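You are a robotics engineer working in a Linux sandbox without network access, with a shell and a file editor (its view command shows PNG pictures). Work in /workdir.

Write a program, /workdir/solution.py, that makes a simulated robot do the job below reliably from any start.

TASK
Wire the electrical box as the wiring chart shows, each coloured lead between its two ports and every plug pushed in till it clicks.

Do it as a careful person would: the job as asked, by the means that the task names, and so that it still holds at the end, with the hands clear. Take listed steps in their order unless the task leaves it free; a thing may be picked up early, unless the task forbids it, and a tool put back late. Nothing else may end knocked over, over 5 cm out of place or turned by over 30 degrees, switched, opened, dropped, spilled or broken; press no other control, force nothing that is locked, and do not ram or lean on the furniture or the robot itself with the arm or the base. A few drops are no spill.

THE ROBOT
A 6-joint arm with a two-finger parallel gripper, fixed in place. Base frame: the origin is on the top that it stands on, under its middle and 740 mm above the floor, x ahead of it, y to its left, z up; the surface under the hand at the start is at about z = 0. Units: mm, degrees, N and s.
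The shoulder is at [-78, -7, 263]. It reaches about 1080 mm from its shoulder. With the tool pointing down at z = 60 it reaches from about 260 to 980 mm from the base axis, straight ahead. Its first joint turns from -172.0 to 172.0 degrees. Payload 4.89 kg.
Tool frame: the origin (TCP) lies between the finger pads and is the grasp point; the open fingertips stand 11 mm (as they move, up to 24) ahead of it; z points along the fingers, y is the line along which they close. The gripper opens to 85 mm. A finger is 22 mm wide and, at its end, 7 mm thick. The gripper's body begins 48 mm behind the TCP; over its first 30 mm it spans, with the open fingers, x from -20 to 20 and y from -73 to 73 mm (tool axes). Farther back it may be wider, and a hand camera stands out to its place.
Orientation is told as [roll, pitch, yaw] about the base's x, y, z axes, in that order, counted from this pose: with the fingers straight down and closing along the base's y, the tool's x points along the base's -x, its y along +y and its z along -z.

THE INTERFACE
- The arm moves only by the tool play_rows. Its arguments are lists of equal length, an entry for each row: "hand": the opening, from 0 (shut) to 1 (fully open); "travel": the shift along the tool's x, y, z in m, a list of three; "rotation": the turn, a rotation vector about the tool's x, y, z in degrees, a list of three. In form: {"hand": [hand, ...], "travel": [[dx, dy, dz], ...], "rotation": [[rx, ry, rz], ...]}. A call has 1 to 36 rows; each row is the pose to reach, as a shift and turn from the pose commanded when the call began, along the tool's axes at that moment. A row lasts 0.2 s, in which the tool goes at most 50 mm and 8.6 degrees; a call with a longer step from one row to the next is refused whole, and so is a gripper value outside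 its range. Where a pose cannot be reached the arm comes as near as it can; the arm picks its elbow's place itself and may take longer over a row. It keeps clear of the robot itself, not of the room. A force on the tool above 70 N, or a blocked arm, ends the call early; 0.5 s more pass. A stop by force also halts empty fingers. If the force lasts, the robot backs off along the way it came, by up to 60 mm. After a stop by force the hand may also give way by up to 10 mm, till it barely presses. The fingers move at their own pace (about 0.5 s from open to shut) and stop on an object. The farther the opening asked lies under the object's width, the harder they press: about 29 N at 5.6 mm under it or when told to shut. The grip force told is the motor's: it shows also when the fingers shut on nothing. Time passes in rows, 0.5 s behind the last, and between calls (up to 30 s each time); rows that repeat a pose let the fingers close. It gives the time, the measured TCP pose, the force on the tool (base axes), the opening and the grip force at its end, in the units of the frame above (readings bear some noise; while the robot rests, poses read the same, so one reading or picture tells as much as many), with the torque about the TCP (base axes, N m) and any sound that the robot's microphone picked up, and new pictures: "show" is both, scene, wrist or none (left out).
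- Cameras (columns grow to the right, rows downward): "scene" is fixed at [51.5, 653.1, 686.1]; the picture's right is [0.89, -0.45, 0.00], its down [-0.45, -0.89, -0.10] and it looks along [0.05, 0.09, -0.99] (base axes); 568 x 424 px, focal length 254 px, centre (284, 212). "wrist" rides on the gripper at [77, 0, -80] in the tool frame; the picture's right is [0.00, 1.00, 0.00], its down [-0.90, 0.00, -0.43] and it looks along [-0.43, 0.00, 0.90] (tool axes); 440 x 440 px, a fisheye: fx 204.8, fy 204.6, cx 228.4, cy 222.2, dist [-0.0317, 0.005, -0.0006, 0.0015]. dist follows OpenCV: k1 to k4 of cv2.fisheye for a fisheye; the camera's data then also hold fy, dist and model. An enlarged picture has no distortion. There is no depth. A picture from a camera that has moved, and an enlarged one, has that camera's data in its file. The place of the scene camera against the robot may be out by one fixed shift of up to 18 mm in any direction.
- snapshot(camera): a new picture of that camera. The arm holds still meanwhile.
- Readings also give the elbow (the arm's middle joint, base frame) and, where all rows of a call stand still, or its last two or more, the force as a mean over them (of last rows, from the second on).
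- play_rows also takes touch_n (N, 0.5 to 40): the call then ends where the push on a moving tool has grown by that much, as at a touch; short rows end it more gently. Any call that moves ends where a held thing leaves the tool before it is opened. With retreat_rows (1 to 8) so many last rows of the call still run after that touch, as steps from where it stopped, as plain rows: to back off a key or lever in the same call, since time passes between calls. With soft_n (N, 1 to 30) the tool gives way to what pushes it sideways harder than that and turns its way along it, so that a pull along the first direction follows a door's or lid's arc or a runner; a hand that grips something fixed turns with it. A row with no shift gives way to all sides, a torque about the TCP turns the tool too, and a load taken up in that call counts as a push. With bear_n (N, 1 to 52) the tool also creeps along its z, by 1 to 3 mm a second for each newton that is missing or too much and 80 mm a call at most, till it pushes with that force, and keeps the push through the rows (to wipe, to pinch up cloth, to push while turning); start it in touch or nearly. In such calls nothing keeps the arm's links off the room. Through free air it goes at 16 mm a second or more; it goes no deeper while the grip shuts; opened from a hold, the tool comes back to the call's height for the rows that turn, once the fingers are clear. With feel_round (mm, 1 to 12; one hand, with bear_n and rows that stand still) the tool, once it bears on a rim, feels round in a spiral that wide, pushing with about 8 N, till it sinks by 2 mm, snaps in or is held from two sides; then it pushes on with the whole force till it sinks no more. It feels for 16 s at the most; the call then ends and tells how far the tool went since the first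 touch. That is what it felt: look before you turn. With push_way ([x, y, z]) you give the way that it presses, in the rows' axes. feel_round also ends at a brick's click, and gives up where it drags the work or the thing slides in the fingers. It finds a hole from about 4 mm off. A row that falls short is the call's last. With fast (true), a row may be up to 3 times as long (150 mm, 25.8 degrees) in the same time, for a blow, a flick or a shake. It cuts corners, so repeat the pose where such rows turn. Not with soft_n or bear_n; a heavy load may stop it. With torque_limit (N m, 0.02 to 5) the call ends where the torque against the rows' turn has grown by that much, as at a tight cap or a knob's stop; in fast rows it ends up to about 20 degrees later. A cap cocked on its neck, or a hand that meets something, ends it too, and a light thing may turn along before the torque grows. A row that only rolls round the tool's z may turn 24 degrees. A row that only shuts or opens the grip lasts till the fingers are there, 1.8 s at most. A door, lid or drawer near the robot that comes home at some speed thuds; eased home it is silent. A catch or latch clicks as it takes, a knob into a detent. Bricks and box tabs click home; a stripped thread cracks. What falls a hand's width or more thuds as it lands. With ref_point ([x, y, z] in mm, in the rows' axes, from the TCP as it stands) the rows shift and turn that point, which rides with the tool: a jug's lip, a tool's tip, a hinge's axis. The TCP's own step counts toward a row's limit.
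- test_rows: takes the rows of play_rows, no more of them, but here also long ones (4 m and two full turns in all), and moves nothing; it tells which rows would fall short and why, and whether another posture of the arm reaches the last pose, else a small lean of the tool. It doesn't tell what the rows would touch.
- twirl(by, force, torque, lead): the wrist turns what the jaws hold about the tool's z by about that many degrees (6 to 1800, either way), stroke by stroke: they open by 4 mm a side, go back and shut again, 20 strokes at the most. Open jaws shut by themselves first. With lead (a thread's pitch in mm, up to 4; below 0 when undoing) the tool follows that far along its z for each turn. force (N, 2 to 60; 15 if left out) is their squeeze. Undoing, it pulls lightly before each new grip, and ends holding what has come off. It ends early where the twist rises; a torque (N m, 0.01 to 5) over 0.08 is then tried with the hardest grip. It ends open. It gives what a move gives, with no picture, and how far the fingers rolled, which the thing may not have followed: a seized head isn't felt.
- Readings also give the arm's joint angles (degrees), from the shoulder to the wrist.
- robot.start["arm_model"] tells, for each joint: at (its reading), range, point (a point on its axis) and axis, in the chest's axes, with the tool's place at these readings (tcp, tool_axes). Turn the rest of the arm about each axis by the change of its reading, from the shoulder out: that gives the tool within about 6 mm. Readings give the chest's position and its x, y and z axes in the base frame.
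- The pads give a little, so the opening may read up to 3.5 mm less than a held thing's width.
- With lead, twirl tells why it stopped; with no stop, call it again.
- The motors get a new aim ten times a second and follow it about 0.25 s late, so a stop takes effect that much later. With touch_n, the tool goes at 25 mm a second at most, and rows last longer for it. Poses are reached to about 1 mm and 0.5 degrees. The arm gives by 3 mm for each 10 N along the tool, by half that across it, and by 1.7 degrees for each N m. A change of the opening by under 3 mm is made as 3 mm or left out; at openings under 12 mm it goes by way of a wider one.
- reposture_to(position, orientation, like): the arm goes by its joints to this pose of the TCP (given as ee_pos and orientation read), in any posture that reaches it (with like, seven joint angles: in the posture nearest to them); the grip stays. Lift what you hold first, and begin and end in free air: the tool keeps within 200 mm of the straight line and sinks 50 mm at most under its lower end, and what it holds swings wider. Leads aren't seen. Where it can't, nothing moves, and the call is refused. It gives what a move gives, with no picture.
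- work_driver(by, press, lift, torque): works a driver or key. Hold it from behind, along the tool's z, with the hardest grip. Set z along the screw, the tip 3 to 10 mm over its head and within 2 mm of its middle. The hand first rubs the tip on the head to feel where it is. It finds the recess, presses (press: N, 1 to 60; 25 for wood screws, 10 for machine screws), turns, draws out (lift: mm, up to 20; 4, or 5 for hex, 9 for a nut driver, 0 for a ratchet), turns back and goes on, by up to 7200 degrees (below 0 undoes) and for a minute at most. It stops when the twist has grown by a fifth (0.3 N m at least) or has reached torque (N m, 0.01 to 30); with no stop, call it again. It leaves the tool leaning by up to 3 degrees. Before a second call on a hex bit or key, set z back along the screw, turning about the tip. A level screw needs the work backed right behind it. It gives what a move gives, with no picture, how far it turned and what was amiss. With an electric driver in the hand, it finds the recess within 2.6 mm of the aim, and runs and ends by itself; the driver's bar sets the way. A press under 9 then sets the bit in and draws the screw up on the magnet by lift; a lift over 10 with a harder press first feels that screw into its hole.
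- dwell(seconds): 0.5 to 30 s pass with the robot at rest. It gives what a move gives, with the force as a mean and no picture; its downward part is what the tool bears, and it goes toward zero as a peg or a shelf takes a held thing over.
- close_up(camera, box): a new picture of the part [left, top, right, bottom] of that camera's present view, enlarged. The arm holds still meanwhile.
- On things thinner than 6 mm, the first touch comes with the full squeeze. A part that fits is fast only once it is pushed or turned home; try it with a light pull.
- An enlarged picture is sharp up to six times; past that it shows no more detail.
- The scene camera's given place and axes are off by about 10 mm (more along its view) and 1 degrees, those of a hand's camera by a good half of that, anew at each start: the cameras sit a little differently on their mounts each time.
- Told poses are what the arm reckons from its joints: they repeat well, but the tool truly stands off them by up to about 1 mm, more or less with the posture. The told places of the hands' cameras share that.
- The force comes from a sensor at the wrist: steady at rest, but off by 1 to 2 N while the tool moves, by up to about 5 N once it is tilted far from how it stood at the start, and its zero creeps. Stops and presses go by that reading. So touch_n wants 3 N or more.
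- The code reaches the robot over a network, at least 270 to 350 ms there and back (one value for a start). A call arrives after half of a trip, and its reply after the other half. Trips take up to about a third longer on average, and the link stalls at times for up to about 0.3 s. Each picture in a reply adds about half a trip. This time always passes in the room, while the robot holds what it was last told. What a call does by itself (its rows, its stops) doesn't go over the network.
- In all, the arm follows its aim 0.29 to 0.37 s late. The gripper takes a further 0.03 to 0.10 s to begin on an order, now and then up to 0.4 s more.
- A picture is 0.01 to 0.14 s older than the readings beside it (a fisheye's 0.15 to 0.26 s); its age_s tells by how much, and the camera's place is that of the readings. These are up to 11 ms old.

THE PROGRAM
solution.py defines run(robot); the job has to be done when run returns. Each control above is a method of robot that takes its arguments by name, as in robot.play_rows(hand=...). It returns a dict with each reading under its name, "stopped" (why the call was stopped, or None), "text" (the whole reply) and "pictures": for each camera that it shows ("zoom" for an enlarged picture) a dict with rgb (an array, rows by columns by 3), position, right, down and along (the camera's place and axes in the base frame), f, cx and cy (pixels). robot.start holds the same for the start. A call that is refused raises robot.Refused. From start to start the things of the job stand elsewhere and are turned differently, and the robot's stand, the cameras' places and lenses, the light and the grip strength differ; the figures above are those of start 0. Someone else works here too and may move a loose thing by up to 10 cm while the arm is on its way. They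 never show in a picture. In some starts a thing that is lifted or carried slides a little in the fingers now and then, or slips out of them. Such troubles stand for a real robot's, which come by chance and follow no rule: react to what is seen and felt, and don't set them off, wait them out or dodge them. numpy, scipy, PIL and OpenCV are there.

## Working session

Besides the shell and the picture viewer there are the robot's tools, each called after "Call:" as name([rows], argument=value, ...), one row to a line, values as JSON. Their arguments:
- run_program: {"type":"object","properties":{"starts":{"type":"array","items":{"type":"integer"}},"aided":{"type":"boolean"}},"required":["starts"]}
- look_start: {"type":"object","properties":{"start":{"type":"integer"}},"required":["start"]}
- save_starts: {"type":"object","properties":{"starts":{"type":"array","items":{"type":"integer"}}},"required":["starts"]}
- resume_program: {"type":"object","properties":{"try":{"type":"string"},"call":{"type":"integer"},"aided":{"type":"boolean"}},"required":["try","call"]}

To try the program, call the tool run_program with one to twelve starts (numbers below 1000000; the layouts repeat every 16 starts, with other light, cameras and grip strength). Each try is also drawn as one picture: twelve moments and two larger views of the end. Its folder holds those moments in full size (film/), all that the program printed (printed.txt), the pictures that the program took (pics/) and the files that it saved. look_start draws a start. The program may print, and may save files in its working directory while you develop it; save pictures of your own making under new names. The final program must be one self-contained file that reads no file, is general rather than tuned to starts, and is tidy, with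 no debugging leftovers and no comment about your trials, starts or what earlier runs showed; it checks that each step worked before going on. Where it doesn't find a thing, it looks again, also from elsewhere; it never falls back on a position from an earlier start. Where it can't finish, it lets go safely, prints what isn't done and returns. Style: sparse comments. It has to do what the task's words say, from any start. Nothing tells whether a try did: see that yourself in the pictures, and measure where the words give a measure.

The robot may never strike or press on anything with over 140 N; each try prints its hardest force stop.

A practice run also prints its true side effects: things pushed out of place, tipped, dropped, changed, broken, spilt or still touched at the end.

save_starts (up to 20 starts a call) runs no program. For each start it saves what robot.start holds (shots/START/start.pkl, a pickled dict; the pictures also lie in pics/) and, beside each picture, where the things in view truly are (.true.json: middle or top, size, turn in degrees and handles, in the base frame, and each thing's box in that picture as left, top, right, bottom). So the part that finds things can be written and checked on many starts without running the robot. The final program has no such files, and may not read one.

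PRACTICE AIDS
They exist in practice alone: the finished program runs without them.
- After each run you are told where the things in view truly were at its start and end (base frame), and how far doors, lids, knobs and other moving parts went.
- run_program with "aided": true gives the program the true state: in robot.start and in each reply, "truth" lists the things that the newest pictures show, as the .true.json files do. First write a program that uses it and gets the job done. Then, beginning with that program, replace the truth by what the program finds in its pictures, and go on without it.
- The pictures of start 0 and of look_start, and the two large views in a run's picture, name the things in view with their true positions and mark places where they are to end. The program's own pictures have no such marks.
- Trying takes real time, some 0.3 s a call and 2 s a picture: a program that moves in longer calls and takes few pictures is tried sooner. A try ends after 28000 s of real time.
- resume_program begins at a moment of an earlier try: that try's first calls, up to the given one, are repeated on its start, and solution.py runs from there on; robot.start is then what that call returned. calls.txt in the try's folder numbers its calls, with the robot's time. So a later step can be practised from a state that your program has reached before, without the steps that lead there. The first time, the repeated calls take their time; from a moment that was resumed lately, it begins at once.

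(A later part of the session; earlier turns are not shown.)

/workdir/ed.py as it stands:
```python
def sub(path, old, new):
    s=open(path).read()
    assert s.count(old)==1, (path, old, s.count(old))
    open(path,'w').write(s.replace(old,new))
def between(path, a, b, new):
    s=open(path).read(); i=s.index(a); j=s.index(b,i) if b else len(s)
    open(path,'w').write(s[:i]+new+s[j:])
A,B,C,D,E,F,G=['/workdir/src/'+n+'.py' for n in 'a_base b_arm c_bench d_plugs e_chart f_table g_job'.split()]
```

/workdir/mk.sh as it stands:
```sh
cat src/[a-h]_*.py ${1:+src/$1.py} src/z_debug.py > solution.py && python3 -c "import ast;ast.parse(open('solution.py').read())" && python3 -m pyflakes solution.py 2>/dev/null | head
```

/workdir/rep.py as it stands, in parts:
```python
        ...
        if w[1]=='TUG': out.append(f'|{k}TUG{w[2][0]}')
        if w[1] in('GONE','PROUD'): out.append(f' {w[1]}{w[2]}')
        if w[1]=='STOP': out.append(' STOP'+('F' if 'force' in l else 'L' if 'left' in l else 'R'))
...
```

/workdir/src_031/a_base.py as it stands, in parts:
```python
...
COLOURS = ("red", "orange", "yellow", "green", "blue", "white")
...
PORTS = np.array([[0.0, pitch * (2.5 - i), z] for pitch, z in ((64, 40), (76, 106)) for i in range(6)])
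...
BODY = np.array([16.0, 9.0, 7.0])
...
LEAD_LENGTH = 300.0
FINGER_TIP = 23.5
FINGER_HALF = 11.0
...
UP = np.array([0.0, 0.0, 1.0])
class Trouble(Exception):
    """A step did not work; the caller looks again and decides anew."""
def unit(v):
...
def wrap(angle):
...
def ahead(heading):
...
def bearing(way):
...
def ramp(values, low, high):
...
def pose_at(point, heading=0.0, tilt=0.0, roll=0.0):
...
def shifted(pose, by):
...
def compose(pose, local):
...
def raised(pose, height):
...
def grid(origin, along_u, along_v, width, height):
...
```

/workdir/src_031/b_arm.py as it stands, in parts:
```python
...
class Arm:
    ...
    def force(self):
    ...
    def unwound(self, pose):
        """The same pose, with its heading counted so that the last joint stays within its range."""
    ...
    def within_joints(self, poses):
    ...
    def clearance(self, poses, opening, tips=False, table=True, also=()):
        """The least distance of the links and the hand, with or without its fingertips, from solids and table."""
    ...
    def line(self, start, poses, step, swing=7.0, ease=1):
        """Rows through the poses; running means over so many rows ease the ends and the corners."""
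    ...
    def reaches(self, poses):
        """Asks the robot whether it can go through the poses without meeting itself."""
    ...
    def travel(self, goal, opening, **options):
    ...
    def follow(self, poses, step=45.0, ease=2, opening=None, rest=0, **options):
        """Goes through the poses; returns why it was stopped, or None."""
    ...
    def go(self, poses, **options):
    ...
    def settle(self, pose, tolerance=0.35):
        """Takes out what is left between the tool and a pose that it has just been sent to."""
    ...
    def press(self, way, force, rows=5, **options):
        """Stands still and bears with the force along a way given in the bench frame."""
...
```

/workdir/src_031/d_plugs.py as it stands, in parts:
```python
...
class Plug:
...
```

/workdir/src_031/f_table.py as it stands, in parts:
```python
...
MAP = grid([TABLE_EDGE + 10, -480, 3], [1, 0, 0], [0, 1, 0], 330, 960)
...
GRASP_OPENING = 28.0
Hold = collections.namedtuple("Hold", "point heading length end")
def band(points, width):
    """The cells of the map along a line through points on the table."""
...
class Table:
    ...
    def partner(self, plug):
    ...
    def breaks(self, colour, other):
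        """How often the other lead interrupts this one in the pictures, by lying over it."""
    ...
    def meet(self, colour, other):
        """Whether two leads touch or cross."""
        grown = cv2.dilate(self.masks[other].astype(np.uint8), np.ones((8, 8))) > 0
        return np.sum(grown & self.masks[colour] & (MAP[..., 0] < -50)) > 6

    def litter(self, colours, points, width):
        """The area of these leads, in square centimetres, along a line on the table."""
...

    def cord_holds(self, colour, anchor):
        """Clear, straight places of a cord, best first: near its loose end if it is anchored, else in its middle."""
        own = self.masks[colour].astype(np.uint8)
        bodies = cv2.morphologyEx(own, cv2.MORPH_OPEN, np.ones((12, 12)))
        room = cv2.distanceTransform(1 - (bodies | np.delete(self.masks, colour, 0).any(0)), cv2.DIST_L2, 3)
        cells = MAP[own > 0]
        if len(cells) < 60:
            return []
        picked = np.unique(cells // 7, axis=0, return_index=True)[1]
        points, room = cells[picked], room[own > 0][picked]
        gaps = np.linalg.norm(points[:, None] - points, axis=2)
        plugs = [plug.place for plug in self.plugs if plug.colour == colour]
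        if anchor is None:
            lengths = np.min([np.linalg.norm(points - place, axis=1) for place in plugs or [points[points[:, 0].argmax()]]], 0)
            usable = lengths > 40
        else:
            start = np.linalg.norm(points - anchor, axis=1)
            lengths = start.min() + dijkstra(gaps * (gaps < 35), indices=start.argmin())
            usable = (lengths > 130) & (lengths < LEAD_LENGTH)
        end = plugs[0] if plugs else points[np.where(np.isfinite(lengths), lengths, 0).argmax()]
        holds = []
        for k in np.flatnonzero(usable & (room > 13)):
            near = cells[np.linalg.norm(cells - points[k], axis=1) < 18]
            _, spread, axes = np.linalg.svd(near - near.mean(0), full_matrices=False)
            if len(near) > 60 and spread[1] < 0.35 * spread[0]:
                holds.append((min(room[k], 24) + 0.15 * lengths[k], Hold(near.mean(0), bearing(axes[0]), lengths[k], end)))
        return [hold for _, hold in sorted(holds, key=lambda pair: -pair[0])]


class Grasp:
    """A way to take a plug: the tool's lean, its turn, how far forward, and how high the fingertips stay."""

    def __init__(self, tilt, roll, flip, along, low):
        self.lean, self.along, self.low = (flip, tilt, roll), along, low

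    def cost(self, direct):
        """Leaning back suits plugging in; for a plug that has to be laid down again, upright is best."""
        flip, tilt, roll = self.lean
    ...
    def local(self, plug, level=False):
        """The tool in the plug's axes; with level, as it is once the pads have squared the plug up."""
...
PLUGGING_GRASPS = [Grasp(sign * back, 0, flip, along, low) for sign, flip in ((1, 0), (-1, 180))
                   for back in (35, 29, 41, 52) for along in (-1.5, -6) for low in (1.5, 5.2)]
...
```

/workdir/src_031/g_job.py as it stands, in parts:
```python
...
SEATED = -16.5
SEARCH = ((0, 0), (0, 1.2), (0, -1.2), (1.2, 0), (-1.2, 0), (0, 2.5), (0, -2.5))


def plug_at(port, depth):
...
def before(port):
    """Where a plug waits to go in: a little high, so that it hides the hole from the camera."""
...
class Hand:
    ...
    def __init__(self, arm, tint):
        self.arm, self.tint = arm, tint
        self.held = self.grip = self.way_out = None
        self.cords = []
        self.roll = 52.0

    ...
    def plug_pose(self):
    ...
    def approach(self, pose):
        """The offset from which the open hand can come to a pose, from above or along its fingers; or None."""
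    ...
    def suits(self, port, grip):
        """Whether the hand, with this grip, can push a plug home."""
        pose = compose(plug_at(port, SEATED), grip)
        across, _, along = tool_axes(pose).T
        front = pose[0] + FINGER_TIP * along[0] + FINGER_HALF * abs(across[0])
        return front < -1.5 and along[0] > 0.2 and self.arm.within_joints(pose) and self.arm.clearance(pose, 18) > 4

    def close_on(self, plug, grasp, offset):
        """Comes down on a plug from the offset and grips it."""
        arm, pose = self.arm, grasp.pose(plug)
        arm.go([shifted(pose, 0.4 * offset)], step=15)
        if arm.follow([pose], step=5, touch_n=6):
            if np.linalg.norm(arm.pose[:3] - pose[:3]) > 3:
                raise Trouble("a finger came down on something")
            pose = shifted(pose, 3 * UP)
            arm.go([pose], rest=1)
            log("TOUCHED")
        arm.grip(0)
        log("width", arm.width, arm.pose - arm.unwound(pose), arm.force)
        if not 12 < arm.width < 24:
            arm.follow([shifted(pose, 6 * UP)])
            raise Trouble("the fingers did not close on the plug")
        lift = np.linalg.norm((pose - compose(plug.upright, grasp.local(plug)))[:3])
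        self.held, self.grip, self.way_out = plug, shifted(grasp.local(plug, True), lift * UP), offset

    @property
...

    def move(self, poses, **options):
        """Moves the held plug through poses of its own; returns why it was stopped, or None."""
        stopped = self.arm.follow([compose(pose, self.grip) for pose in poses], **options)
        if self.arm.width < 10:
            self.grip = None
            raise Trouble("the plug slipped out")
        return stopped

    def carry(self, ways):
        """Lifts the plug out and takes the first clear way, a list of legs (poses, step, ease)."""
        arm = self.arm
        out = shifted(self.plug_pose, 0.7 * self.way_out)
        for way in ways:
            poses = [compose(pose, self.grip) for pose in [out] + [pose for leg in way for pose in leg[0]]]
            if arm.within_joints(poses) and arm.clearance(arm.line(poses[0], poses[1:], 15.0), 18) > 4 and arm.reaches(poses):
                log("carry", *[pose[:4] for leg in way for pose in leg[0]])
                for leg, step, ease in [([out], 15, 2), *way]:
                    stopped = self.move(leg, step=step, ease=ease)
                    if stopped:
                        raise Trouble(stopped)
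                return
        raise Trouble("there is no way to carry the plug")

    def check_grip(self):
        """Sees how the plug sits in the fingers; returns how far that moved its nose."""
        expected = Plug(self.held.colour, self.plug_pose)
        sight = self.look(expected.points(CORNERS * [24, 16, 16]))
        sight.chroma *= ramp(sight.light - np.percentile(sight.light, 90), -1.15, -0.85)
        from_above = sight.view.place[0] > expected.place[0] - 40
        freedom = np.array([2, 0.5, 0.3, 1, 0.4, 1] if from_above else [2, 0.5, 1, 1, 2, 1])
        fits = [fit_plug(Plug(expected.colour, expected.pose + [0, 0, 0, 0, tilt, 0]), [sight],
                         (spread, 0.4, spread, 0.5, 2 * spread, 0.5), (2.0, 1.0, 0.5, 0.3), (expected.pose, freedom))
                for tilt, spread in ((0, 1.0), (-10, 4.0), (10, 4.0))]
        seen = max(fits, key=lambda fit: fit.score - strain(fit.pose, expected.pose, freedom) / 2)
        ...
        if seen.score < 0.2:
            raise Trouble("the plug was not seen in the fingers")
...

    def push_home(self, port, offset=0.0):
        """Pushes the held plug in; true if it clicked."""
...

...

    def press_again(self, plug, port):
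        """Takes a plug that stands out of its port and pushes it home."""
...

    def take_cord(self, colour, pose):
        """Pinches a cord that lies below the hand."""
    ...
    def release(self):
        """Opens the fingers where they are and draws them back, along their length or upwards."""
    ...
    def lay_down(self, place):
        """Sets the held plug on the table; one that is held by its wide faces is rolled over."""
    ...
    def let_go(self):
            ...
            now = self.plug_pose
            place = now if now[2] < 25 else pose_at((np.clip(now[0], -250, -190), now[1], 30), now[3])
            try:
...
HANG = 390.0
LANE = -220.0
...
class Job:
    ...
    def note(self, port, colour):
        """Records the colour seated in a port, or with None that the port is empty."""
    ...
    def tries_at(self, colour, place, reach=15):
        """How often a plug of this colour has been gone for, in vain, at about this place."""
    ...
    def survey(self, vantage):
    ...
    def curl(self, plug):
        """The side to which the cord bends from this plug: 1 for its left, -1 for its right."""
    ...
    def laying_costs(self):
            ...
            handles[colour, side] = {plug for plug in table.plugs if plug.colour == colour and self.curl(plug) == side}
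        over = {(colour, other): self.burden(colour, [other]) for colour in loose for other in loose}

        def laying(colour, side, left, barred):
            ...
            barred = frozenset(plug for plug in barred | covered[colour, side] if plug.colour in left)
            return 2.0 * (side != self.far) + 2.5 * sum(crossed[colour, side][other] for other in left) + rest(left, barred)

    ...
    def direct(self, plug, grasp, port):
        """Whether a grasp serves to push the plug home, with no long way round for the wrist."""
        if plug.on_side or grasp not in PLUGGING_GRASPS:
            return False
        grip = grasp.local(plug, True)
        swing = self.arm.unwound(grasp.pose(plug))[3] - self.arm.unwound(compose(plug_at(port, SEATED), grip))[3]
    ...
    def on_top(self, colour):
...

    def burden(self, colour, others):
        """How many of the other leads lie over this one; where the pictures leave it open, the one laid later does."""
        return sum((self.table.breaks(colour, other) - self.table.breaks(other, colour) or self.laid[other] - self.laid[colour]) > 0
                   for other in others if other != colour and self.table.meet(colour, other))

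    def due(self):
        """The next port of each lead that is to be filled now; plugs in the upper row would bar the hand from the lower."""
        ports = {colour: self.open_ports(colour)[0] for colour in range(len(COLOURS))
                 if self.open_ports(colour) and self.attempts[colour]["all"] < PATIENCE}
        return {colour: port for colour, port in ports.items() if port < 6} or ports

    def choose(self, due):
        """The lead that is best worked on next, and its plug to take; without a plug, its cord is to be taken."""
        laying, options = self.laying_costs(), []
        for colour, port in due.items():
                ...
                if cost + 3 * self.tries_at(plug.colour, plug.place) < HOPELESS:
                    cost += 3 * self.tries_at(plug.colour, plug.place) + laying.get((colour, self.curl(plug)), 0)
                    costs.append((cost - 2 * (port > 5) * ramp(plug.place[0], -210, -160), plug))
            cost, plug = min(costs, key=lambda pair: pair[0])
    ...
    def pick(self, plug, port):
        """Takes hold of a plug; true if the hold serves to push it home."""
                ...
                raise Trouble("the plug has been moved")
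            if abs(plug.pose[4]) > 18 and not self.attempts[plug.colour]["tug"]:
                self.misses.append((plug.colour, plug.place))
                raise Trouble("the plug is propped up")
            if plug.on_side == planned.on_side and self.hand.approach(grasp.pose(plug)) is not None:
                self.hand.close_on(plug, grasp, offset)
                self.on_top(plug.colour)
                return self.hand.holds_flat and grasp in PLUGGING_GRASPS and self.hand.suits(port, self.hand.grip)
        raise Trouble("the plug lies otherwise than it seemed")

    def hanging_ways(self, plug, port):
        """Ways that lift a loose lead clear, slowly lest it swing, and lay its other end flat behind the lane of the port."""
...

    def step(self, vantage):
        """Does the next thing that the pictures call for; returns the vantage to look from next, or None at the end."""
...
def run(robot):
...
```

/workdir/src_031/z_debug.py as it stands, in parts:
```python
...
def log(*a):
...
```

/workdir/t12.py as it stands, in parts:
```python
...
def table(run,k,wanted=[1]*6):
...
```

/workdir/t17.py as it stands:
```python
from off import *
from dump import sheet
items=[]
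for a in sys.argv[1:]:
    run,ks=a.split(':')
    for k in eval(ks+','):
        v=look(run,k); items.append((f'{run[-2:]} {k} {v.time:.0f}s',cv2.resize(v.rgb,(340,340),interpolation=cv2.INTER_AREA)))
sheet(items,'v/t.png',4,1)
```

```bash
cd /workdir && grep -B4 "propped" runs/0[23]*/log.txt | grep "nearer\|examine" | cut -c1-150; python3 - <<'E'
import glob,re,subprocess
a=[]
for r in sorted(glob.glob('runs/0[23]*')):
    try: L=open(r+'/log.txt').read().splitlines()
    except: continue
    for i,l in enumerate(L):
        if 'propped' in l:
            n=int(L[i-1].split()[2]); a.append(f'{r[5:]}:{n-1},{n}')
subprocess.run(['python3','t17.py']+a[-8:])
E
```

```text
runs/030_start65/log.txt-631s examine 84 <yellow [-148.2 72.3 7.0 -182.7 0.00 0.00] 0.78>
runs/030_start65/log.txt-634s nearer 85 <yellow [-146.5 72.9 12.5 -179.4 -20.4 -5.2] 0.53>
runs/031_start49/log.txt-520s examine 76 <yellow [-148.2 50.8 7.0 -173.4 0.00 0.00] 0.87>
runs/031_start49/log.txt-522s nearer 77 <yellow [-146.7 51.3 11.3 -171.8 -19.1 -1.85] 0.57>
runs/031_start68/log.txt-672s examine 103 <green [-218.8 -67.1 7.0 122.9 0.00 0.00] 0.71>
runs/031_start68/log.txt-681s nearer 104 <green [-215.6 -72.3 15.3 123.1 -22.0 -4.4] 0.40>
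```

View /workdir/v/t.png

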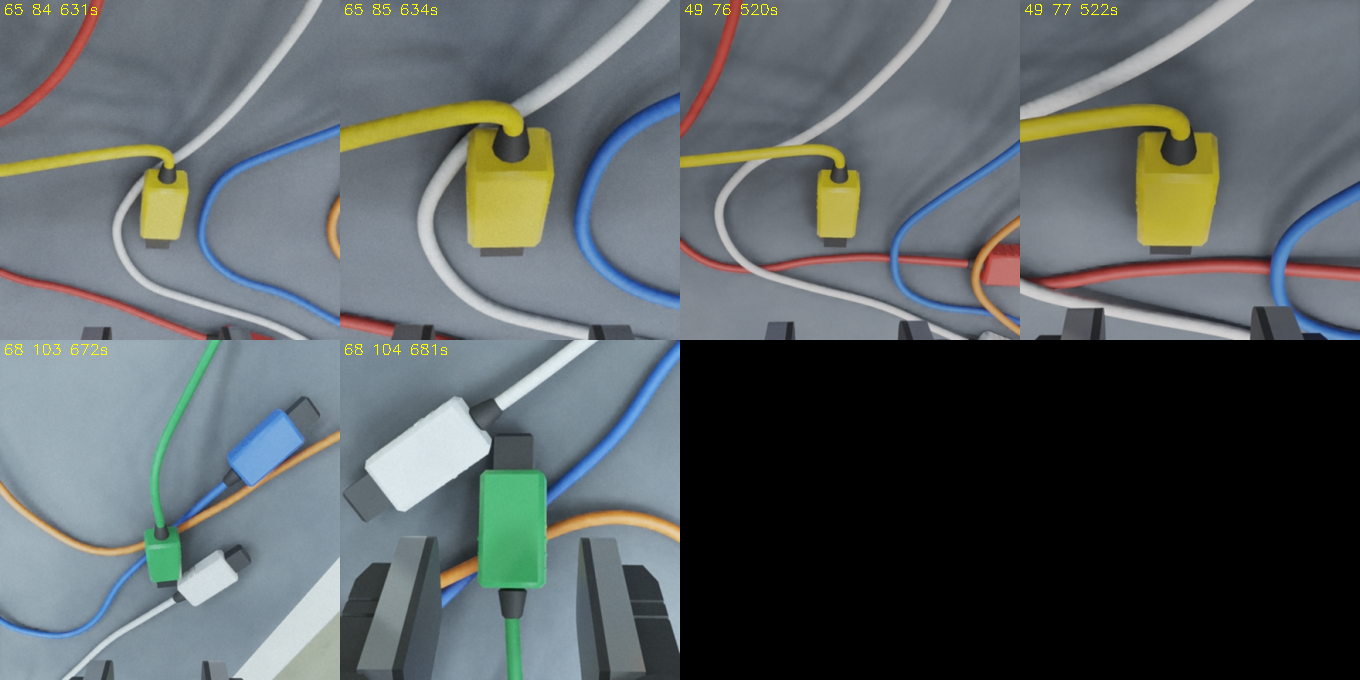

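```bash
cd /workdir && for r in 031_start62 031_start63 031_start68 031_start70; do echo $r; grep -h CAL runs/$r/log.txt; grep -B4 -A1 "STOP out\|no way to carry" runs/$r/log.txt | grep -v "costs\|survey\|examine\|next" | cut -c1-230; done
```

```text
031_start62
27s CAL [650.6 -30.7 0.04 90.1] [3.5 5.8 -0.96 -0.25 0.62 -0.43] 0.15
377s grasp <white [-122.6 -311.3 7.0 10.6 1.75 0.43] 0.48> 2.2 (0 0 0) 0 1.50 [0.00 0.00 45.0]
377s nearer 54 <white [-122.8 -311.3 7.0 10.3 1.65 0.15] 0.51>
383s width 18.2 [-0.66 -0.82 0.36 0.08 0.10 0.20] [0.10 -0.13 0.18]
383s TROUBLE there is no way to carry the plug
--
412s grasp <white [-113.5 -362.5 7.0 10.4 0.74 -0.31] 0.52> 2.8 (0 0 -10) 0 1.50 [-1.41 7.7 44.3]
412s nearer 61 <white [-113.2 -362.8 6.7 10.6 1.61 -0.00] 0.53>
418s width 18.8 [0.16 -0.35 1.09 0.05 0.10 -0.10] [0.06 0.02 1.31]
418s TROUBLE there is no way to carry the plug
421s STOP out of reach [-113.8 -359.2 28.9 10.6 0.10 -10.1] [-114.1 -358.0 28.9 10.6 -0.20 -8.6] [0.50 -1.20 2.5]
422s STOP out of reach [-113.2 -362.3 37.5 10.6 0.00 0.00] [-113.5 -356.5 29.0 10.6 -0.40 -8.1] [0.70 -0.80 0.50]
031_start63
27s CAL [599.8 -81.4 0.51 90.0] [-1.61 2.3 -7.9 0.15 -0.32 0.11] 0.16
031_start68
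27s CAL [649.7 169.7 1.04 90.1] [3.5 -0.27 -1.81 -0.09 -0.17 -0.48] 0.15
452s grasp <green [-73.1 -178.2 11.2 33.2 1.19 64.6] 0.46> 3.3 (0 15 -10) 0 1.50 [0.00 0.00 45.0]
452s nearer 66 <green [-72.4 -178.0 9.8 34.8 3.2 64.2] 0.46>
458s width 15.1 [0.63 -0.47 2.6 0.09 -0.18 -0.26] [-0.21 0.30 2.8]
458s TROUBLE there is no way to carry the plug
--
956s grasp <red [-82.5 203.8 8.5 58.8 -7.2 -1.43] 0.50> 2.4 (0 0 0) 0 5.2 [0.00 0.00 45.0]
956s nearer 157 <red [-82.5 203.7 9.1 58.8 -8.6 -1.22] 0.51>
962s width 17.9 [-0.04 -0.42 -0.08 0.11 0.15 -0.20] [-0.43 0.73 0.96]
962s TROUBLE there is no way to carry the plug
975s doubt 8 0.59 -0.33 158
--
1131s grasp <red [-81.9 201.6 7.6 60.6 -5.1 -1.12] 0.50> 2.8 (0 15 0) 0 5.2 [0.00 0.00 45.0]
1131s nearer 186 <red [-82.4 201.0 8.9 60.4 -6.5 -0.09] 0.51>
1136s width 17.9 [0.15 -1.10 0.12 0.19 -0.08 0.30] [0.85 1.43 -0.25]
1136s TROUBLE there is no way to carry the plug
1149s doubt 8 0.57 -0.33 187
031_start70
27s CAL [651.6 168.7 0.51 90.0] [-0.11 -2.7 -11.4 0.35 0.30 0.47] 0.19
1315s grasp <white [-247.5 38.4 9.7 -60.5 -2.0 121.6] 0.60> 0.22 (0 29 0) -1.50 1.50 [0.00 0.00 45.0]
1315s nearer 266 <white [-248.1 39.3 11.6 -58.8 -0.19 120.4] 0.57>
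1321s width 19.8 [0.23 0.04 0.46 -0.20 0.09 -0.39] [0.57 -2.6 1.90]
1321s TROUBLE there is no way to carry the plug
```

```bash
cd /workdir && cat > e1.py <<'E'
from ed import *
# ---- table
sub(F,'''        """Whether two leads touch or cross."""
        grown = cv2.dilate(self.masks[other].astype(np.uint8), np.ones((8, 8))) > 0
        return np.sum(grown & self.masks[colour] & (MAP[..., 0] < -50)) > 6
''','''        """Whether two leads touch or cross."""
        own, strange = (np.any([self.masks[k]] + [band(plug.points([[-22, 0, 0], [20, 0, 0]]), 12) for plug in self.plugs if plug.colour == k], 0)
                        for k in (colour, other))
        return np.sum((cv2.dilate(strange.astype(np.uint8), np.ones((8, 8))) > 0) & own & (MAP[..., 0] < -50)) > 6
''')
between(F,'    def cord_holds(','class Grasp:','''    def cord_holds(self, colour, origin):
        """Clear, straight places in the half of a cord that is farther from the origin, best first."""
        own = self.masks[colour].astype(np.uint8)
        bodies = cv2.morphologyEx(own, cv2.MORPH_OPEN, np.ones((12, 12)))
        room = cv2.distanceTransform(1 - (bodies | np.delete(self.masks, colour, 0).any(0)), cv2.DIST_L2, 3)
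        cells = MAP[own > 0]
        if len(cells) < 60:
            return []
        picked = np.unique(cells // 7, axis=0, return_index=True)[1]
        points, room = cells[picked], room[own > 0][picked]
        gaps = np.linalg.norm(points[:, None] - points, axis=2)
        start = np.linalg.norm(points - origin, axis=1)
        lengths = start.min() + dijkstra(gaps * (gaps < 35), indices=start.argmin())
        ends = [plug.place for plug in self.plugs if plug.colour == colour and np.linalg.norm(plug.place - origin) > 5]
        end = ends[0] if ends else points[np.where(np.isfinite(lengths), lengths, 0).argmax()]
        holds = []
        for k in np.flatnonzero((lengths > 130) & (lengths < LEAD_LENGTH) & (room > 13)):
            near = cells[np.linalg.norm(cells - points[k], axis=1) < 18]
            _, spread, axes = np.linalg.svd(near - near.mean(0), full_matrices=False)
            if len(near) > 60 and spread[1] < 0.35 * spread[0]:
                holds.append((min(room[k], 24) + 0.15 * lengths[k], Hold(near.mean(0), bearing(axes[0]), lengths[k], end)))
        return [hold for _, hold in sorted(holds, key=lambda pair: -pair[0])]


''')
# ---- hand
sub(G,'''(0, 2.5), (0, -2.5))
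''','''(0, 2.5), (0, -2.5))
SIDE_FACE = grid([-15.5, 0, -6.5], [1, 0, 0], [0, 0, 1], 32, 14)
''')
sub(G,'self.held = self.grip = self.way_out = None','self.held = self.grip = self.way_out = self.taken_at = None')
sub(G,'''        return front < -1.5 and along[0] > 0.2 and self.arm.within_joints(pose) and self.arm.clearance(pose, 18) > 4
''','''        face = SIDE_FACE + [SEATED, 0, 0] + PORTS[port] - pose[:3]
        bite = np.sum((np.abs(face @ across) < FINGER_HALF) & (face @ along < FINGER_TIP))
        return front < -1.5 and along[0] > 0.2 and bite > 45 and self.arm.within_joints(pose) and self.arm.clearance(pose, 18) > 4
''')
sub(G,'''        self.held, self.grip, self.way_out = plug, shifted(grasp.local(plug, True), lift * UP), offset
''','''        self.held, self.grip = plug, shifted(grasp.local(plug, True), lift * UP)
        self.way_out, self.taken_at = 0.7 * offset, arm.pose
''')
between(G,'    def carry(','    def check_grip','''    def carry(self, ways):
        """Draws the plug out and takes the first clear way, a list of legs (poses, step, ease); false if there is none."""
        arm = self.arm
        out = shifted(self.plug_pose, self.way_out)
        for way in ways:
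            poses = [compose(pose, self.grip) for pose in [out] + [pose for leg in way for pose in leg[0]]]
            if arm.within_joints(poses) and arm.clearance(arm.line(poses[0], poses[1:], 15.0), 18) > 4 and arm.reaches(poses):
                log("carry", *[pose[:4] for leg in way for pose in leg[0]])
                for leg, step, ease in [([out], 15, 2), *way]:
                    stopped = self.move(leg, step=step, ease=ease)
                    if stopped:
                        raise Trouble(stopped)
                return True
        return False

''')
between(G,'    def push_home(','    def press_again','''    def line_up(self, port):
        """Holds the plug before its port; false if it has slid too far in the fingers to be pushed home."""
        for _ in range(3):
            self.move([before(port)], step=8, rest=2)
            moved = self.check_grip()
            if not self.suits(port, self.grip):
                log("SLID")
                return False
            if moved < 2:
                break
        return True

    def push_home(self, port, offset=0.0):
        """Pushes the held plug in, bearing down a little as the arm gives upwards; returns if its nose entered and if it clicked."""
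        arm = self.arm
        arm.heard = ""
        self.move([shifted(plug_at(port, SEATED + 3.5), offset)], step=2.5, touch_n=13, rest=1)
        log("push", self.plug_pose[0], arm.force, arm.heard)
        entered = self.plug_pose[0] > SEATED - 6
        if entered:
            arm.press(unit(np.array([1, 0, -0.25])), 28)
            log("press", self.plug_pose[0], arm.force, arm.heard, self.plug_pose[1:] - plug_at(port, 0)[1:])
            arm.follow([shifted(arm.pose, [0.38 * np.clip(arm.force[0], -19, -10), 0, 0])], rest=1)
            log("eased", self.plug_pose[0], arm.force)
        return entered, "snap" in arm.heard

    def insert(self, port):
        """Pushes the plug in and lets it go; without a click, tries a little to each side. False if it is still held."""
        self.way_out = np.array([-40.0, 0, 10])
        offsets = list(SEARCH)
        while offsets and self.line_up(port):
            offset = np.array([0, *offsets.pop(0)])
            near = shifted(plug_at(port, -34), offset)
            self.move([near], step=8, rest=2)
            self.arm.settle(compose(near, self.grip))
            entered, clicked = self.push_home(port, offset)
            if clicked:
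                self.release()
                return True
            if entered:
                offsets.sort(key=lambda pair: pair[1] >= 0)
            self.move([near], step=6)
        log("NOTIN")
        return False

''')
sub(G,'np.clip(now[0], -250, -190)','np.clip(now[0], -270, -160)')
# ---- job
sub(G,'''            return 2.0 * (side != self.far) + 2.5''','''            return against[colour] * (side != self.far) + 2.5''')
sub(G,'''        over = {(colour, other): self.burden''','''        against = np.interp(self.far * PORTS[self.wiring[:, 0], 1], (-160, -32), (2.5, 7.0))
        over = {(colour, other): self.burden''')
sub(G,'''        if plug.on_side or grasp not in PLUGGING_GRASPS:
            return False
''','''        if plug.on_side or grasp not in PLUGGING_GRASPS or grasp.lean[0] and (grasp.low > 2 or abs(plug.upright[4]) > 5):
            return False
''')
between(G,'    def burden(','    def due(','''    def burden(self, colour, others):
        """How many of the other leads lie over this one: those laid later; for untouched leads, the pictures tell."""
        def lead(other):
            seen = 0 if self.laid[colour] and self.laid[other] else self.table.breaks(colour, other) - self.table.breaks(other, colour)
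            return seen or self.laid[other] - self.laid[colour]
        return sum(lead(other) > 0 for other in others if other != colour and self.table.meet(colour, other))

    def in_lane(self, plug):
        """Whether a loose lead lies stretched out already, with this plug in front of its port."""
        other = self.table.partner(plug)
        aside = abs(plug.place[1] - PORTS[self.wiring[plug.colour, 0], 1])
        return other is not None and other.place[0] < min(-190, plug.place[0] - 60) and aside < 40 and abs(wrap(plug.heading)) < 35

''')
sub(G,'''+ laying.get((colour, self.curl(plug)), 0)
                    costs''','''+ (-4 if self.in_lane(plug) else laying.get((colour, self.curl(plug)), 0))
                    costs''')
sub(G,'''            if abs(plug.pose[4]) > 18 and not self.attempts[plug.colour]["tug"]:
                self.misses.append((plug.colour, plug.place))
                raise Trouble("the plug is propped up")
''','')
sub(G,'return self.hand.holds_flat and grasp in PLUGGING_GRASPS and self.hand.suits(port, self.hand.grip)','return self.hand.holds_flat and self.direct(plug, grasp, port)')
between(G,'    def hanging_ways(','    def step(','''    def lane_ways(self, port, goal):
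        """Ways that lift a loose lead clear, slowly lest it swing, and lay its other end flat behind the lane of the port."""
        hand, plug, y = self.hand, self.hand.held, PORTS[port, 1]
        landing = [pose_at((-100, y, 70)), goal]
        if hand.plug_pose[2] > 30 or self.in_lane(plug):
            yield [(landing, 20, 3)]
        side, below = self.curl(plug), (self.table.partner(plug) or plug).place
        for turned, (inward, height), x in itertools.product((60, 40, 20, 0), ((0.0, HANG), (0.3, HANG), (0.6, HANG - 30)), (LANE, LANE + 25)):
            lift = pose_at((np.clip(below[0] + 30, -190, -90), below[1] * (1 - inward), 280), plug.upright[3] * (1 - inward))
            top = pose_at(np.array([x, y + side * 110 * (1 - inward), height]) + 45 * ahead(side * turned), side * turned)
            down = [shifted(top, -50 * UP), pose_at((x + 25, y, 170), 0.8 * top[3]), *landing]
            if np.ptp([self.arm.unwound(compose(pose, hand.grip))[3] for pose in down]) < 150:
                yield [([lift], 30, 3), ([raised(lift, height)], 8, 2), ([top], 22, 5), (down, 25, 5)]

    def low_ways(self, goal):
        """Ways to a place in front of the box that keep a plugged cord slack, and draw it out from under others first."""
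        now, anchor = self.hand.plug_pose, self.anchor(self.hand.held.colour)
        height = goal[2] + 30 if goal[2] > 30 else 45
        among_cords = self.hand.cords and now[0] > -165 and (anchor is not None or max(self.seated) > 5)
        hub = goal[:2] if anchor is None else anchor[:2] - [150 if among_cords else 110, 0]
        for share, back in ((0.8 if among_cords else 0.3, 0), (0.6, 0), (0.3, 40), (0.9, 40)):
            start = pose_at([*(now[:2] + share * (hub - now[:2]) - [back, 0]), 115 if among_cords else min(height, 100)], now[3])
            yield [([raised(now, 115)] * bool(among_cords and now[2] < 30) + [start, pose_at((min(goal[0], -120), goal[1], height), goal[3]),
                     shifted(goal, [-35 * (goal[2] > 30), 0, 10]), goal], 30, 3)]

    def resting_places(self):
        """Places that suit the cord of the held plug, each with the turn that leads there without a loop."""
        plug, anchor = self.hand.held, self.anchor(self.hand.held.colour)
        if anchor is None:
            heading = np.clip(wrap(plug.heading), -45, 45)
            for x, y in itertools.product(range(-110, -201, -30), range(-280, 281, 20)):
                yield pose_at((x, y, 30), heading), heading - wrap(plug.heading)
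            return
        bent = wrap(plug.heading + 180)
        if abs(bent) > 120 and bent * (plug.place[1] - anchor[1]) > 0:
            bent -= math.copysign(360, bent)
        for side, (x, heading), aside in itertools.product((-1, 1), ((-195, 65), (-220, 85), (-245, 100), (-265, 115)), (30, 60, 90, 120, 145)):
            yield pose_at((x, anchor[1] + side * aside, 30), side * heading), side * (heading - 180) - bent

    def crowding(self, place):
        """How much of other leads lies where the held plug would be laid and taken again."""
        strangers = [colour for colour in range(len(COLOURS)) if colour != self.hand.held.colour]
        return self.table.litter(strangers, [place[:3] - 20 * ahead(place[3]), place[:3] + 10 * ahead(place[3])], 65)

    def serves(self, place, port, flip):
        """Whether a plug laid at a place could be taken there, with the hand turned so, and pushed home."""
        there = Plug(0, pose_at([*place[:2], BODY[2]], place[3]))
        grasp = next((grasp for grasp in PLUGGING_GRASPS[::4] if grasp.lean[0] == flip and self.direct(there, grasp, port)), None)
        poses = [shifted(grasp.pose(there), [0, 25 * side, 0]) for side in (-1, 1) if grasp]
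        return bool(poses) and all(self.hand.approach(pose) is not None for pose in poses) and self.arm.reaches(poses)

    def free_places(self, port):
        """Places with little else on them, from which the held plug can be taken for its port; best first."""
        arm, hand, plug = self.arm, self.hand, self.hand.held
        options = [(np.linalg.norm(place[:2] - plug.place[:2]) / 75 + abs(swing) / 120 + 3 * ramp(abs(swing), 100, 160) + 0.4 * self.crowding(place)
                    + 1.5 * max(0, self.tries_at(plug.colour, place[:3], 75) - 1), place, swing) for place, swing in self.resting_places()]
        for (_, place, swing), flip in sorted(itertools.product(options, (0, 180)), key=lambda pair: pair[0][0] + pair[1] / 90):
            held = [arm.unwound(compose(raised(place, height), hand.grip)) for height in (30, 45)]
            if (abs(held[0][3] - hand.taken_at[3] - swing) < 90 and arm.within_joints(held) and arm.clearance(held, GRASP_OPENING) > 12
                    and self.serves(place, port, flip)):
                yield place

    def staging_ways(self, port):
        """Ways to where the held plug can be taken better: before its port, in the open, or at least nearer the middle."""
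        hand = self.hand
        if self.anchor(hand.held.colour) is None and hand.holds_flat:
            places = [pose_at((x, PORTS[port, 1] + aside, 30)) for aside in (0, -25, 25) for x in (-100, -80, -125)]
            for place in itertools.islice((place for place in sorted(places, key=self.crowding) if self.serves(place, port, 0)), 2):
                yield from self.lane_ways(port, place)
        for place in itertools.islice(self.free_places(port), 6):
            yield from self.low_ways(place)
        now = hand.plug_pose
        for share, height in itertools.product((0.45, 0.25), (max(now[2], 30), 115)):
            goal = pose_at([*(now[:2] + share * (np.array([-260, 0]) - now[:2])), height], now[3])
            yield [([raised(now, height), goal, pose_at([*goal[:2], 30], now[3])], 20, 3)]

    def transfer(self, plug, port):
        """Plugs a plug in; one that cannot be held for that is laid where it can."""
        hand, loose = self.hand, self.anchor(plug.colour) is None
        if self.pick(plug, port) and hand.carry(self.lane_ways(port, before(port)) if loose else self.low_ways(before(port))):
            self.tried.add(port)
            if hand.insert(port):
                self.note(port, plug.colour)
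                self.attempts[plug.colour].clear()
                self.misses = [miss for miss in self.misses if miss[0] != plug.colour]
                log("SEATED", port)
                return
        if not hand.carry(self.staging_ways(port)):
            raise Trouble("there is no way to carry the plug")
        hand.lay_down(hand.plug_pose)
        log("STAGED")

    def still_end(self, colour):
        """The end of a lead that is to stay where it is while the other is drawn out."""
        plugs = sorted((plug for plug in self.table.plugs if plug.colour == colour), key=lambda plug: self.curl(plug) == self.far)
        cells = MAP[self.table.masks[colour]]
        if self.anchor(colour) is not None or not len(cells):
            return self.anchor(colour)
        return plugs[self.attempts[colour]["tug"] % len(plugs)].place if plugs else cells[cells[:, 0].argmax()]

    def pulls(self, colour, pose, hold, origin):
        """Ways to pull a cord so that its loose end follows onto the open mat, with their costs."""
        stub, depth = LEAD_LENGTH + 20 - hold.length, 160 if self.anchor(colour) is None else 230
        strangers = [other for other in range(len(COLOURS)) if other != colour]
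        for x, y in itertools.product(range(-130, -281, -15), range(-330, 331, 20)):
            goal = np.array([x, y, hold.point[2]])
            span, trail = np.linalg.norm(goal - origin), hold.end - goal
            slack = span < 0.85 * hold.length or self.anchor(colour) is None
            if slack and np.linalg.norm(trail) > np.linalg.norm(hold.end - hold.point) + 45:
                end = goal + trail * min(1.0, stub / np.linalg.norm(trail))
                cost = abs(end[0] + depth) / 25 + max(0, abs(end[1]) - 260) / 25 + max(0, 0.7 * hold.length - span) / 40
                cost += np.linalg.norm(goal - hold.point) / 150 + 0.3 * self.table.litter(strangers, [goal, end], 50)
                goal = pose_at([x, y, pose[2] + 3], pose[3] + np.clip(wrap(bearing(trail) - bearing(hold.end - hold.point)), -30, 30))
                yield cost, [shifted((7 * pose + goal) / 8, 16 * UP), shifted(goal, 14 * UP), goal]

    def tug(self, colour):
        """Brings a lead into the open by its cord, where its plugs are hidden or out of reach."""
        self.survey(0)
        arm, origin = self.arm, self.still_end(colour)
        holds = self.table.cord_holds(colour, origin)
        holds = holds[2 * self.attempts[colour]["tug"]::2][:12] + holds[:4] + holds[-4:]
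        self.attempts[colour]["tug"] += 1
        for hold, flip in itertools.product(holds, (0, 180)):
            pose = pose_at([*hold.point[:2], FINGER_TIP + 1], hold.heading + flip)
            offset = self.hand.approach(pose)
            if offset is None:
                continue
            options = sorted(self.pulls(colour, pose, hold, origin), key=lambda pair: pair[0])
            ways = (way for _, way in options[:25] if arm.within_joints(way) and all(abs(arm.unwound(p)[3] - arm.unwound(pose)[3]) < 90 for p in way)
                    and arm.clearance(arm.line(pose, way, 15.0), GRASP_OPENING, also=self.hand.cords) > 4)
            for way in itertools.islice(ways, 3):
                if arm.travel(shifted(pose, offset), GRASP_OPENING, then=[pose, *way]):
                    log("TUG", COLOURS[colour], pose, hold.length, hold.end, way[-1])
                    self.hand.take_cord(colour, pose)
                    arm.go(way, step=12, ease=4, rest=1)
                    self.hand.release()
                    self.on_top(colour)
                    return
        raise Trouble("no part of the cord can be taken")

''')
E
PYTHONPATH=. python3 e1.py && sh mk.sh && cat t25.py && grep -n "hanging_ways\|hauls" src/*.py
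```

```text
from t24 import *
import time,re
G['log']=lambda *a: print([(c,round(x,1),b,t) for c,x,b,t in a[1]])
seen={}
for r in sorted(glob.glob('runs/029*')+glob.glob('runs/030*')):
    run=os.path.basename(r); seen[int(run.split('start')[1])%16]=run
for lay,run in sorted(seen.items()):
    J=job(run,lay,()); J.table,n=table(run,0,[2]*6); t=time.time(); print(lay,end=' '); c,p=J.choose(J.due()); print('   ',COLOURS[c],p and J.curl(p)*J.far,round(time.time()-t,1))
```

```bash
cd /workdir && cat > e1.py <<'E'
from ed import *
sub(G,'return self.hand.holds_flat and self.direct(plug, grasp, port)','return self.hand.holds_flat and self.direct(plug, grasp, port) and self.hand.suits(port, self.hand.grip)')
sub(G,'among_cords = self.hand.cords and now[0] > -165 and (anchor is not None or max(self.seated) > 5)','among_cords = self.hand.cords and now[0] > -165 and abs(now[1]) < 260')
between(G,'        for turned, (inward, height), x in itertools.product((60, 40','    def low_ways','''        for turned, (inward, height), x in itertools.product((60, 40, 20, 0), ((0.0, HANG), (0.3, HANG), (0.6, HANG - 30)), (LANE, LANE + 25)):
            lift = pose_at((np.clip(below[0] + 30, -190, -90), below[1] * (1 - inward), 280), plug.upright[3] * (1 - inward))
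            if hand.winding([hand.plug_pose, lift]) > 150:
                lift[3] = plug.heading
            top = pose_at(np.array([x, y + side * 110 * (1 - inward), height]) + 45 * ahead(side * turned), side * turned)
            down = [shifted(top, -50 * UP), pose_at((x + 25, y, 170), 0.8 * top[3]), *landing]
            if hand.winding(down) < 150:
                yield [([lift], 30, 3), ([raised(lift, height)], 8, 2), ([top], 22, 5), (down, 25, 5)]

''')
sub(G,'''    def move(self, poses''','''    def winding(self, poses):
        """How far the wrist would turn the held plug on a way through poses of its own."""
        return np.ptp([self.arm.unwound(compose(pose, self.grip))[3] for pose in poses])

    def move(self, poses''')
E
PYTHONPATH=. python3 e1.py && sh mk.sh && python3 t25.py 2>&1 | cut -c1-200; sed -i "s/        if w\[1\] in('GONE','PROUD')/        if w[1] in('SLID','NOTIN'): out.append(' '+w[1])\n        if w[1] in('GONE','PROUD')/" rep.py
```

```text
0 [('red', np.float64(10.8), np.int64(0), ''), ('orange', np.float64(7.9), 0, ''), ('yellow', np.float64(0.1), 0, ''), ('green', np.float64(2.6), np.int64(0), ''), ('blue', np.float64(0.9), 0, ''), ('
    yellow 1.0 1.6
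1 [('red', np.float64(2.0), 0, ''), ('orange', np.float64(3.5), 0, ''), ('yellow', np.float64(6.2), np.int64(0), ''), ('green', np.float64(19.6), 0, ''), ('blue', np.float64(0.9), np.int64(0), ''), ('
    blue 1.0 1.7
2 [('red', np.float64(3.0), 0, ''), ('orange', np.float64(0.9), 0, ''), ('yellow', np.float64(5.6), 0, ''), ('green', np.float64(2.3), 0, ''), ('blue', np.float64(7.8), 0, ''), ('white', np.float64(8.
    orange 1.0 1.7
3 [('red', np.float64(13.2), 0, ''), ('orange', np.float64(0.9), 0, ''), ('yellow', np.float64(2.6), 0, ''), ('green', np.float64(3.4), 0, ''), ('blue', np.float64(10.4), 0, ''), ('white', np.float64(
    orange 1.0 1.6
4 [('red', np.float64(8.1), 0, ''), ('orange', np.float64(3.0), 0, ''), ('yellow', np.float64(17.9), 1, ''), ('green', np.float64(12.6), 1, ''), ('blue', np.float64(1.3), 0, ''), ('white', np.float64(
    blue 1.0 1.8
5 [('red', np.float64(10.0), 0, ''), ('orange', np.float64(5.9), 1, ''), ('yellow', np.float64(14.6), 0, ''), ('green', np.float64(18.2), 0, ''), ('blue', np.float64(17.9), 1, ''), ('white', np.float6
    orange 1.0 1.7
6 [('red', np.float64(5.9), 0, ''), ('orange', np.float64(5.5), 0, ''), ('yellow', np.float64(0.9), 0, ''), ('green', np.float64(12.2), 0, ''), ('blue', np.float64(6.1), np.int64(0), ''), ('white', np
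    yellow -1.0 1.6
7 [('red', np.float64(0.5), 0, ''), ('orange', np.float64(16.3), 1, ''), ('yellow', np.float64(0.1), 0, ''), ('green', np.float64(5.9), 0, ''), ('blue', np.float64(14.0), 1, ''), ('white', np.float64(
    yellow -1.0 1.6
8 [('red', np.float64(0.5), 0, ''), ('orange', np.float64(3.4), np.int64(0), ''), ('yellow', np.float64(2.6), np.int64(0), ''), ('green', np.float64(3.4), 0, ''), ('blue', np.float64(0.9), np.int64(0)
    red 1.0 1.5
9 [('red', np.float64(0.5), 0, ''), ('orange', np.float64(5.4), 0, ''), ('yellow', np.float64(10.1), 0, ''), ('green', np.float64(13.4), 1, ''), ('blue', np.float64(0.9), 0, ''), ('white', np.float64(
    red 1.0 1.5
10 [('red', np.float64(17.3), 1, ''), ('orange', np.float64(10.3), 0, ''), ('yellow', np.float64(0.1), 0, ''), ('green', np.float64(0.9), 0, ''), ('blue', np.float64(8.0), np.int64(0), ''), ('white', 
    yellow 1.0 1.6
11 [('red', np.float64(10.5), 0, ''), ('orange', np.float64(5.9), 1, ''), ('yellow', np.float64(4.6), 0, ''), ('green', np.float64(25.6), 0, ''), ('blue', np.float64(17.9), 1, ''), ('white', np.float6
    yellow 1.0 1.6
12 [('red', np.float64(7.5), 0, ''), ('orange', np.float64(12.7), 1, ''), ('yellow', np.float64(0.1), 0, ''), ('green', np.float64(15.9), 0, ''), ('blue', np.float64(10.9), 0, ''), ('white', np.float6
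    yellow 1.0 1.5
13 [('red', np.float64(3.0), 0, ''), ('orange', np.float64(0.9), 0, ''), ('yellow', np.float64(6.0), 1, ''), ('green', np.float64(3.6), 0, ''), ('blue', np.float64(11.1), 0, ''), ('white', np.float64(
    orange 1.0 1.5
14 [('red', np.float64(13.3), 0, ''), ('orange', np.float64(25.0), np.int64(0), ''), ('yellow', np.float64(20.9), np.int64(0), ''), ('green', np.float64(10.1), 0, ''), ('blue', np.float64(12.6), 2, ''
    green 1.0 1.7
15 [('red', np.float64(5.4), 0, ''), ('orange', np.float64(0.5), 0, ''), ('yellow', np.float64(3.1), 0, ''), ('green', np.float64(13.2), 1, ''), ('blue', np.float64(10.4), 0, ''), ('white', np.float64
    orange 1.0 1.6
```

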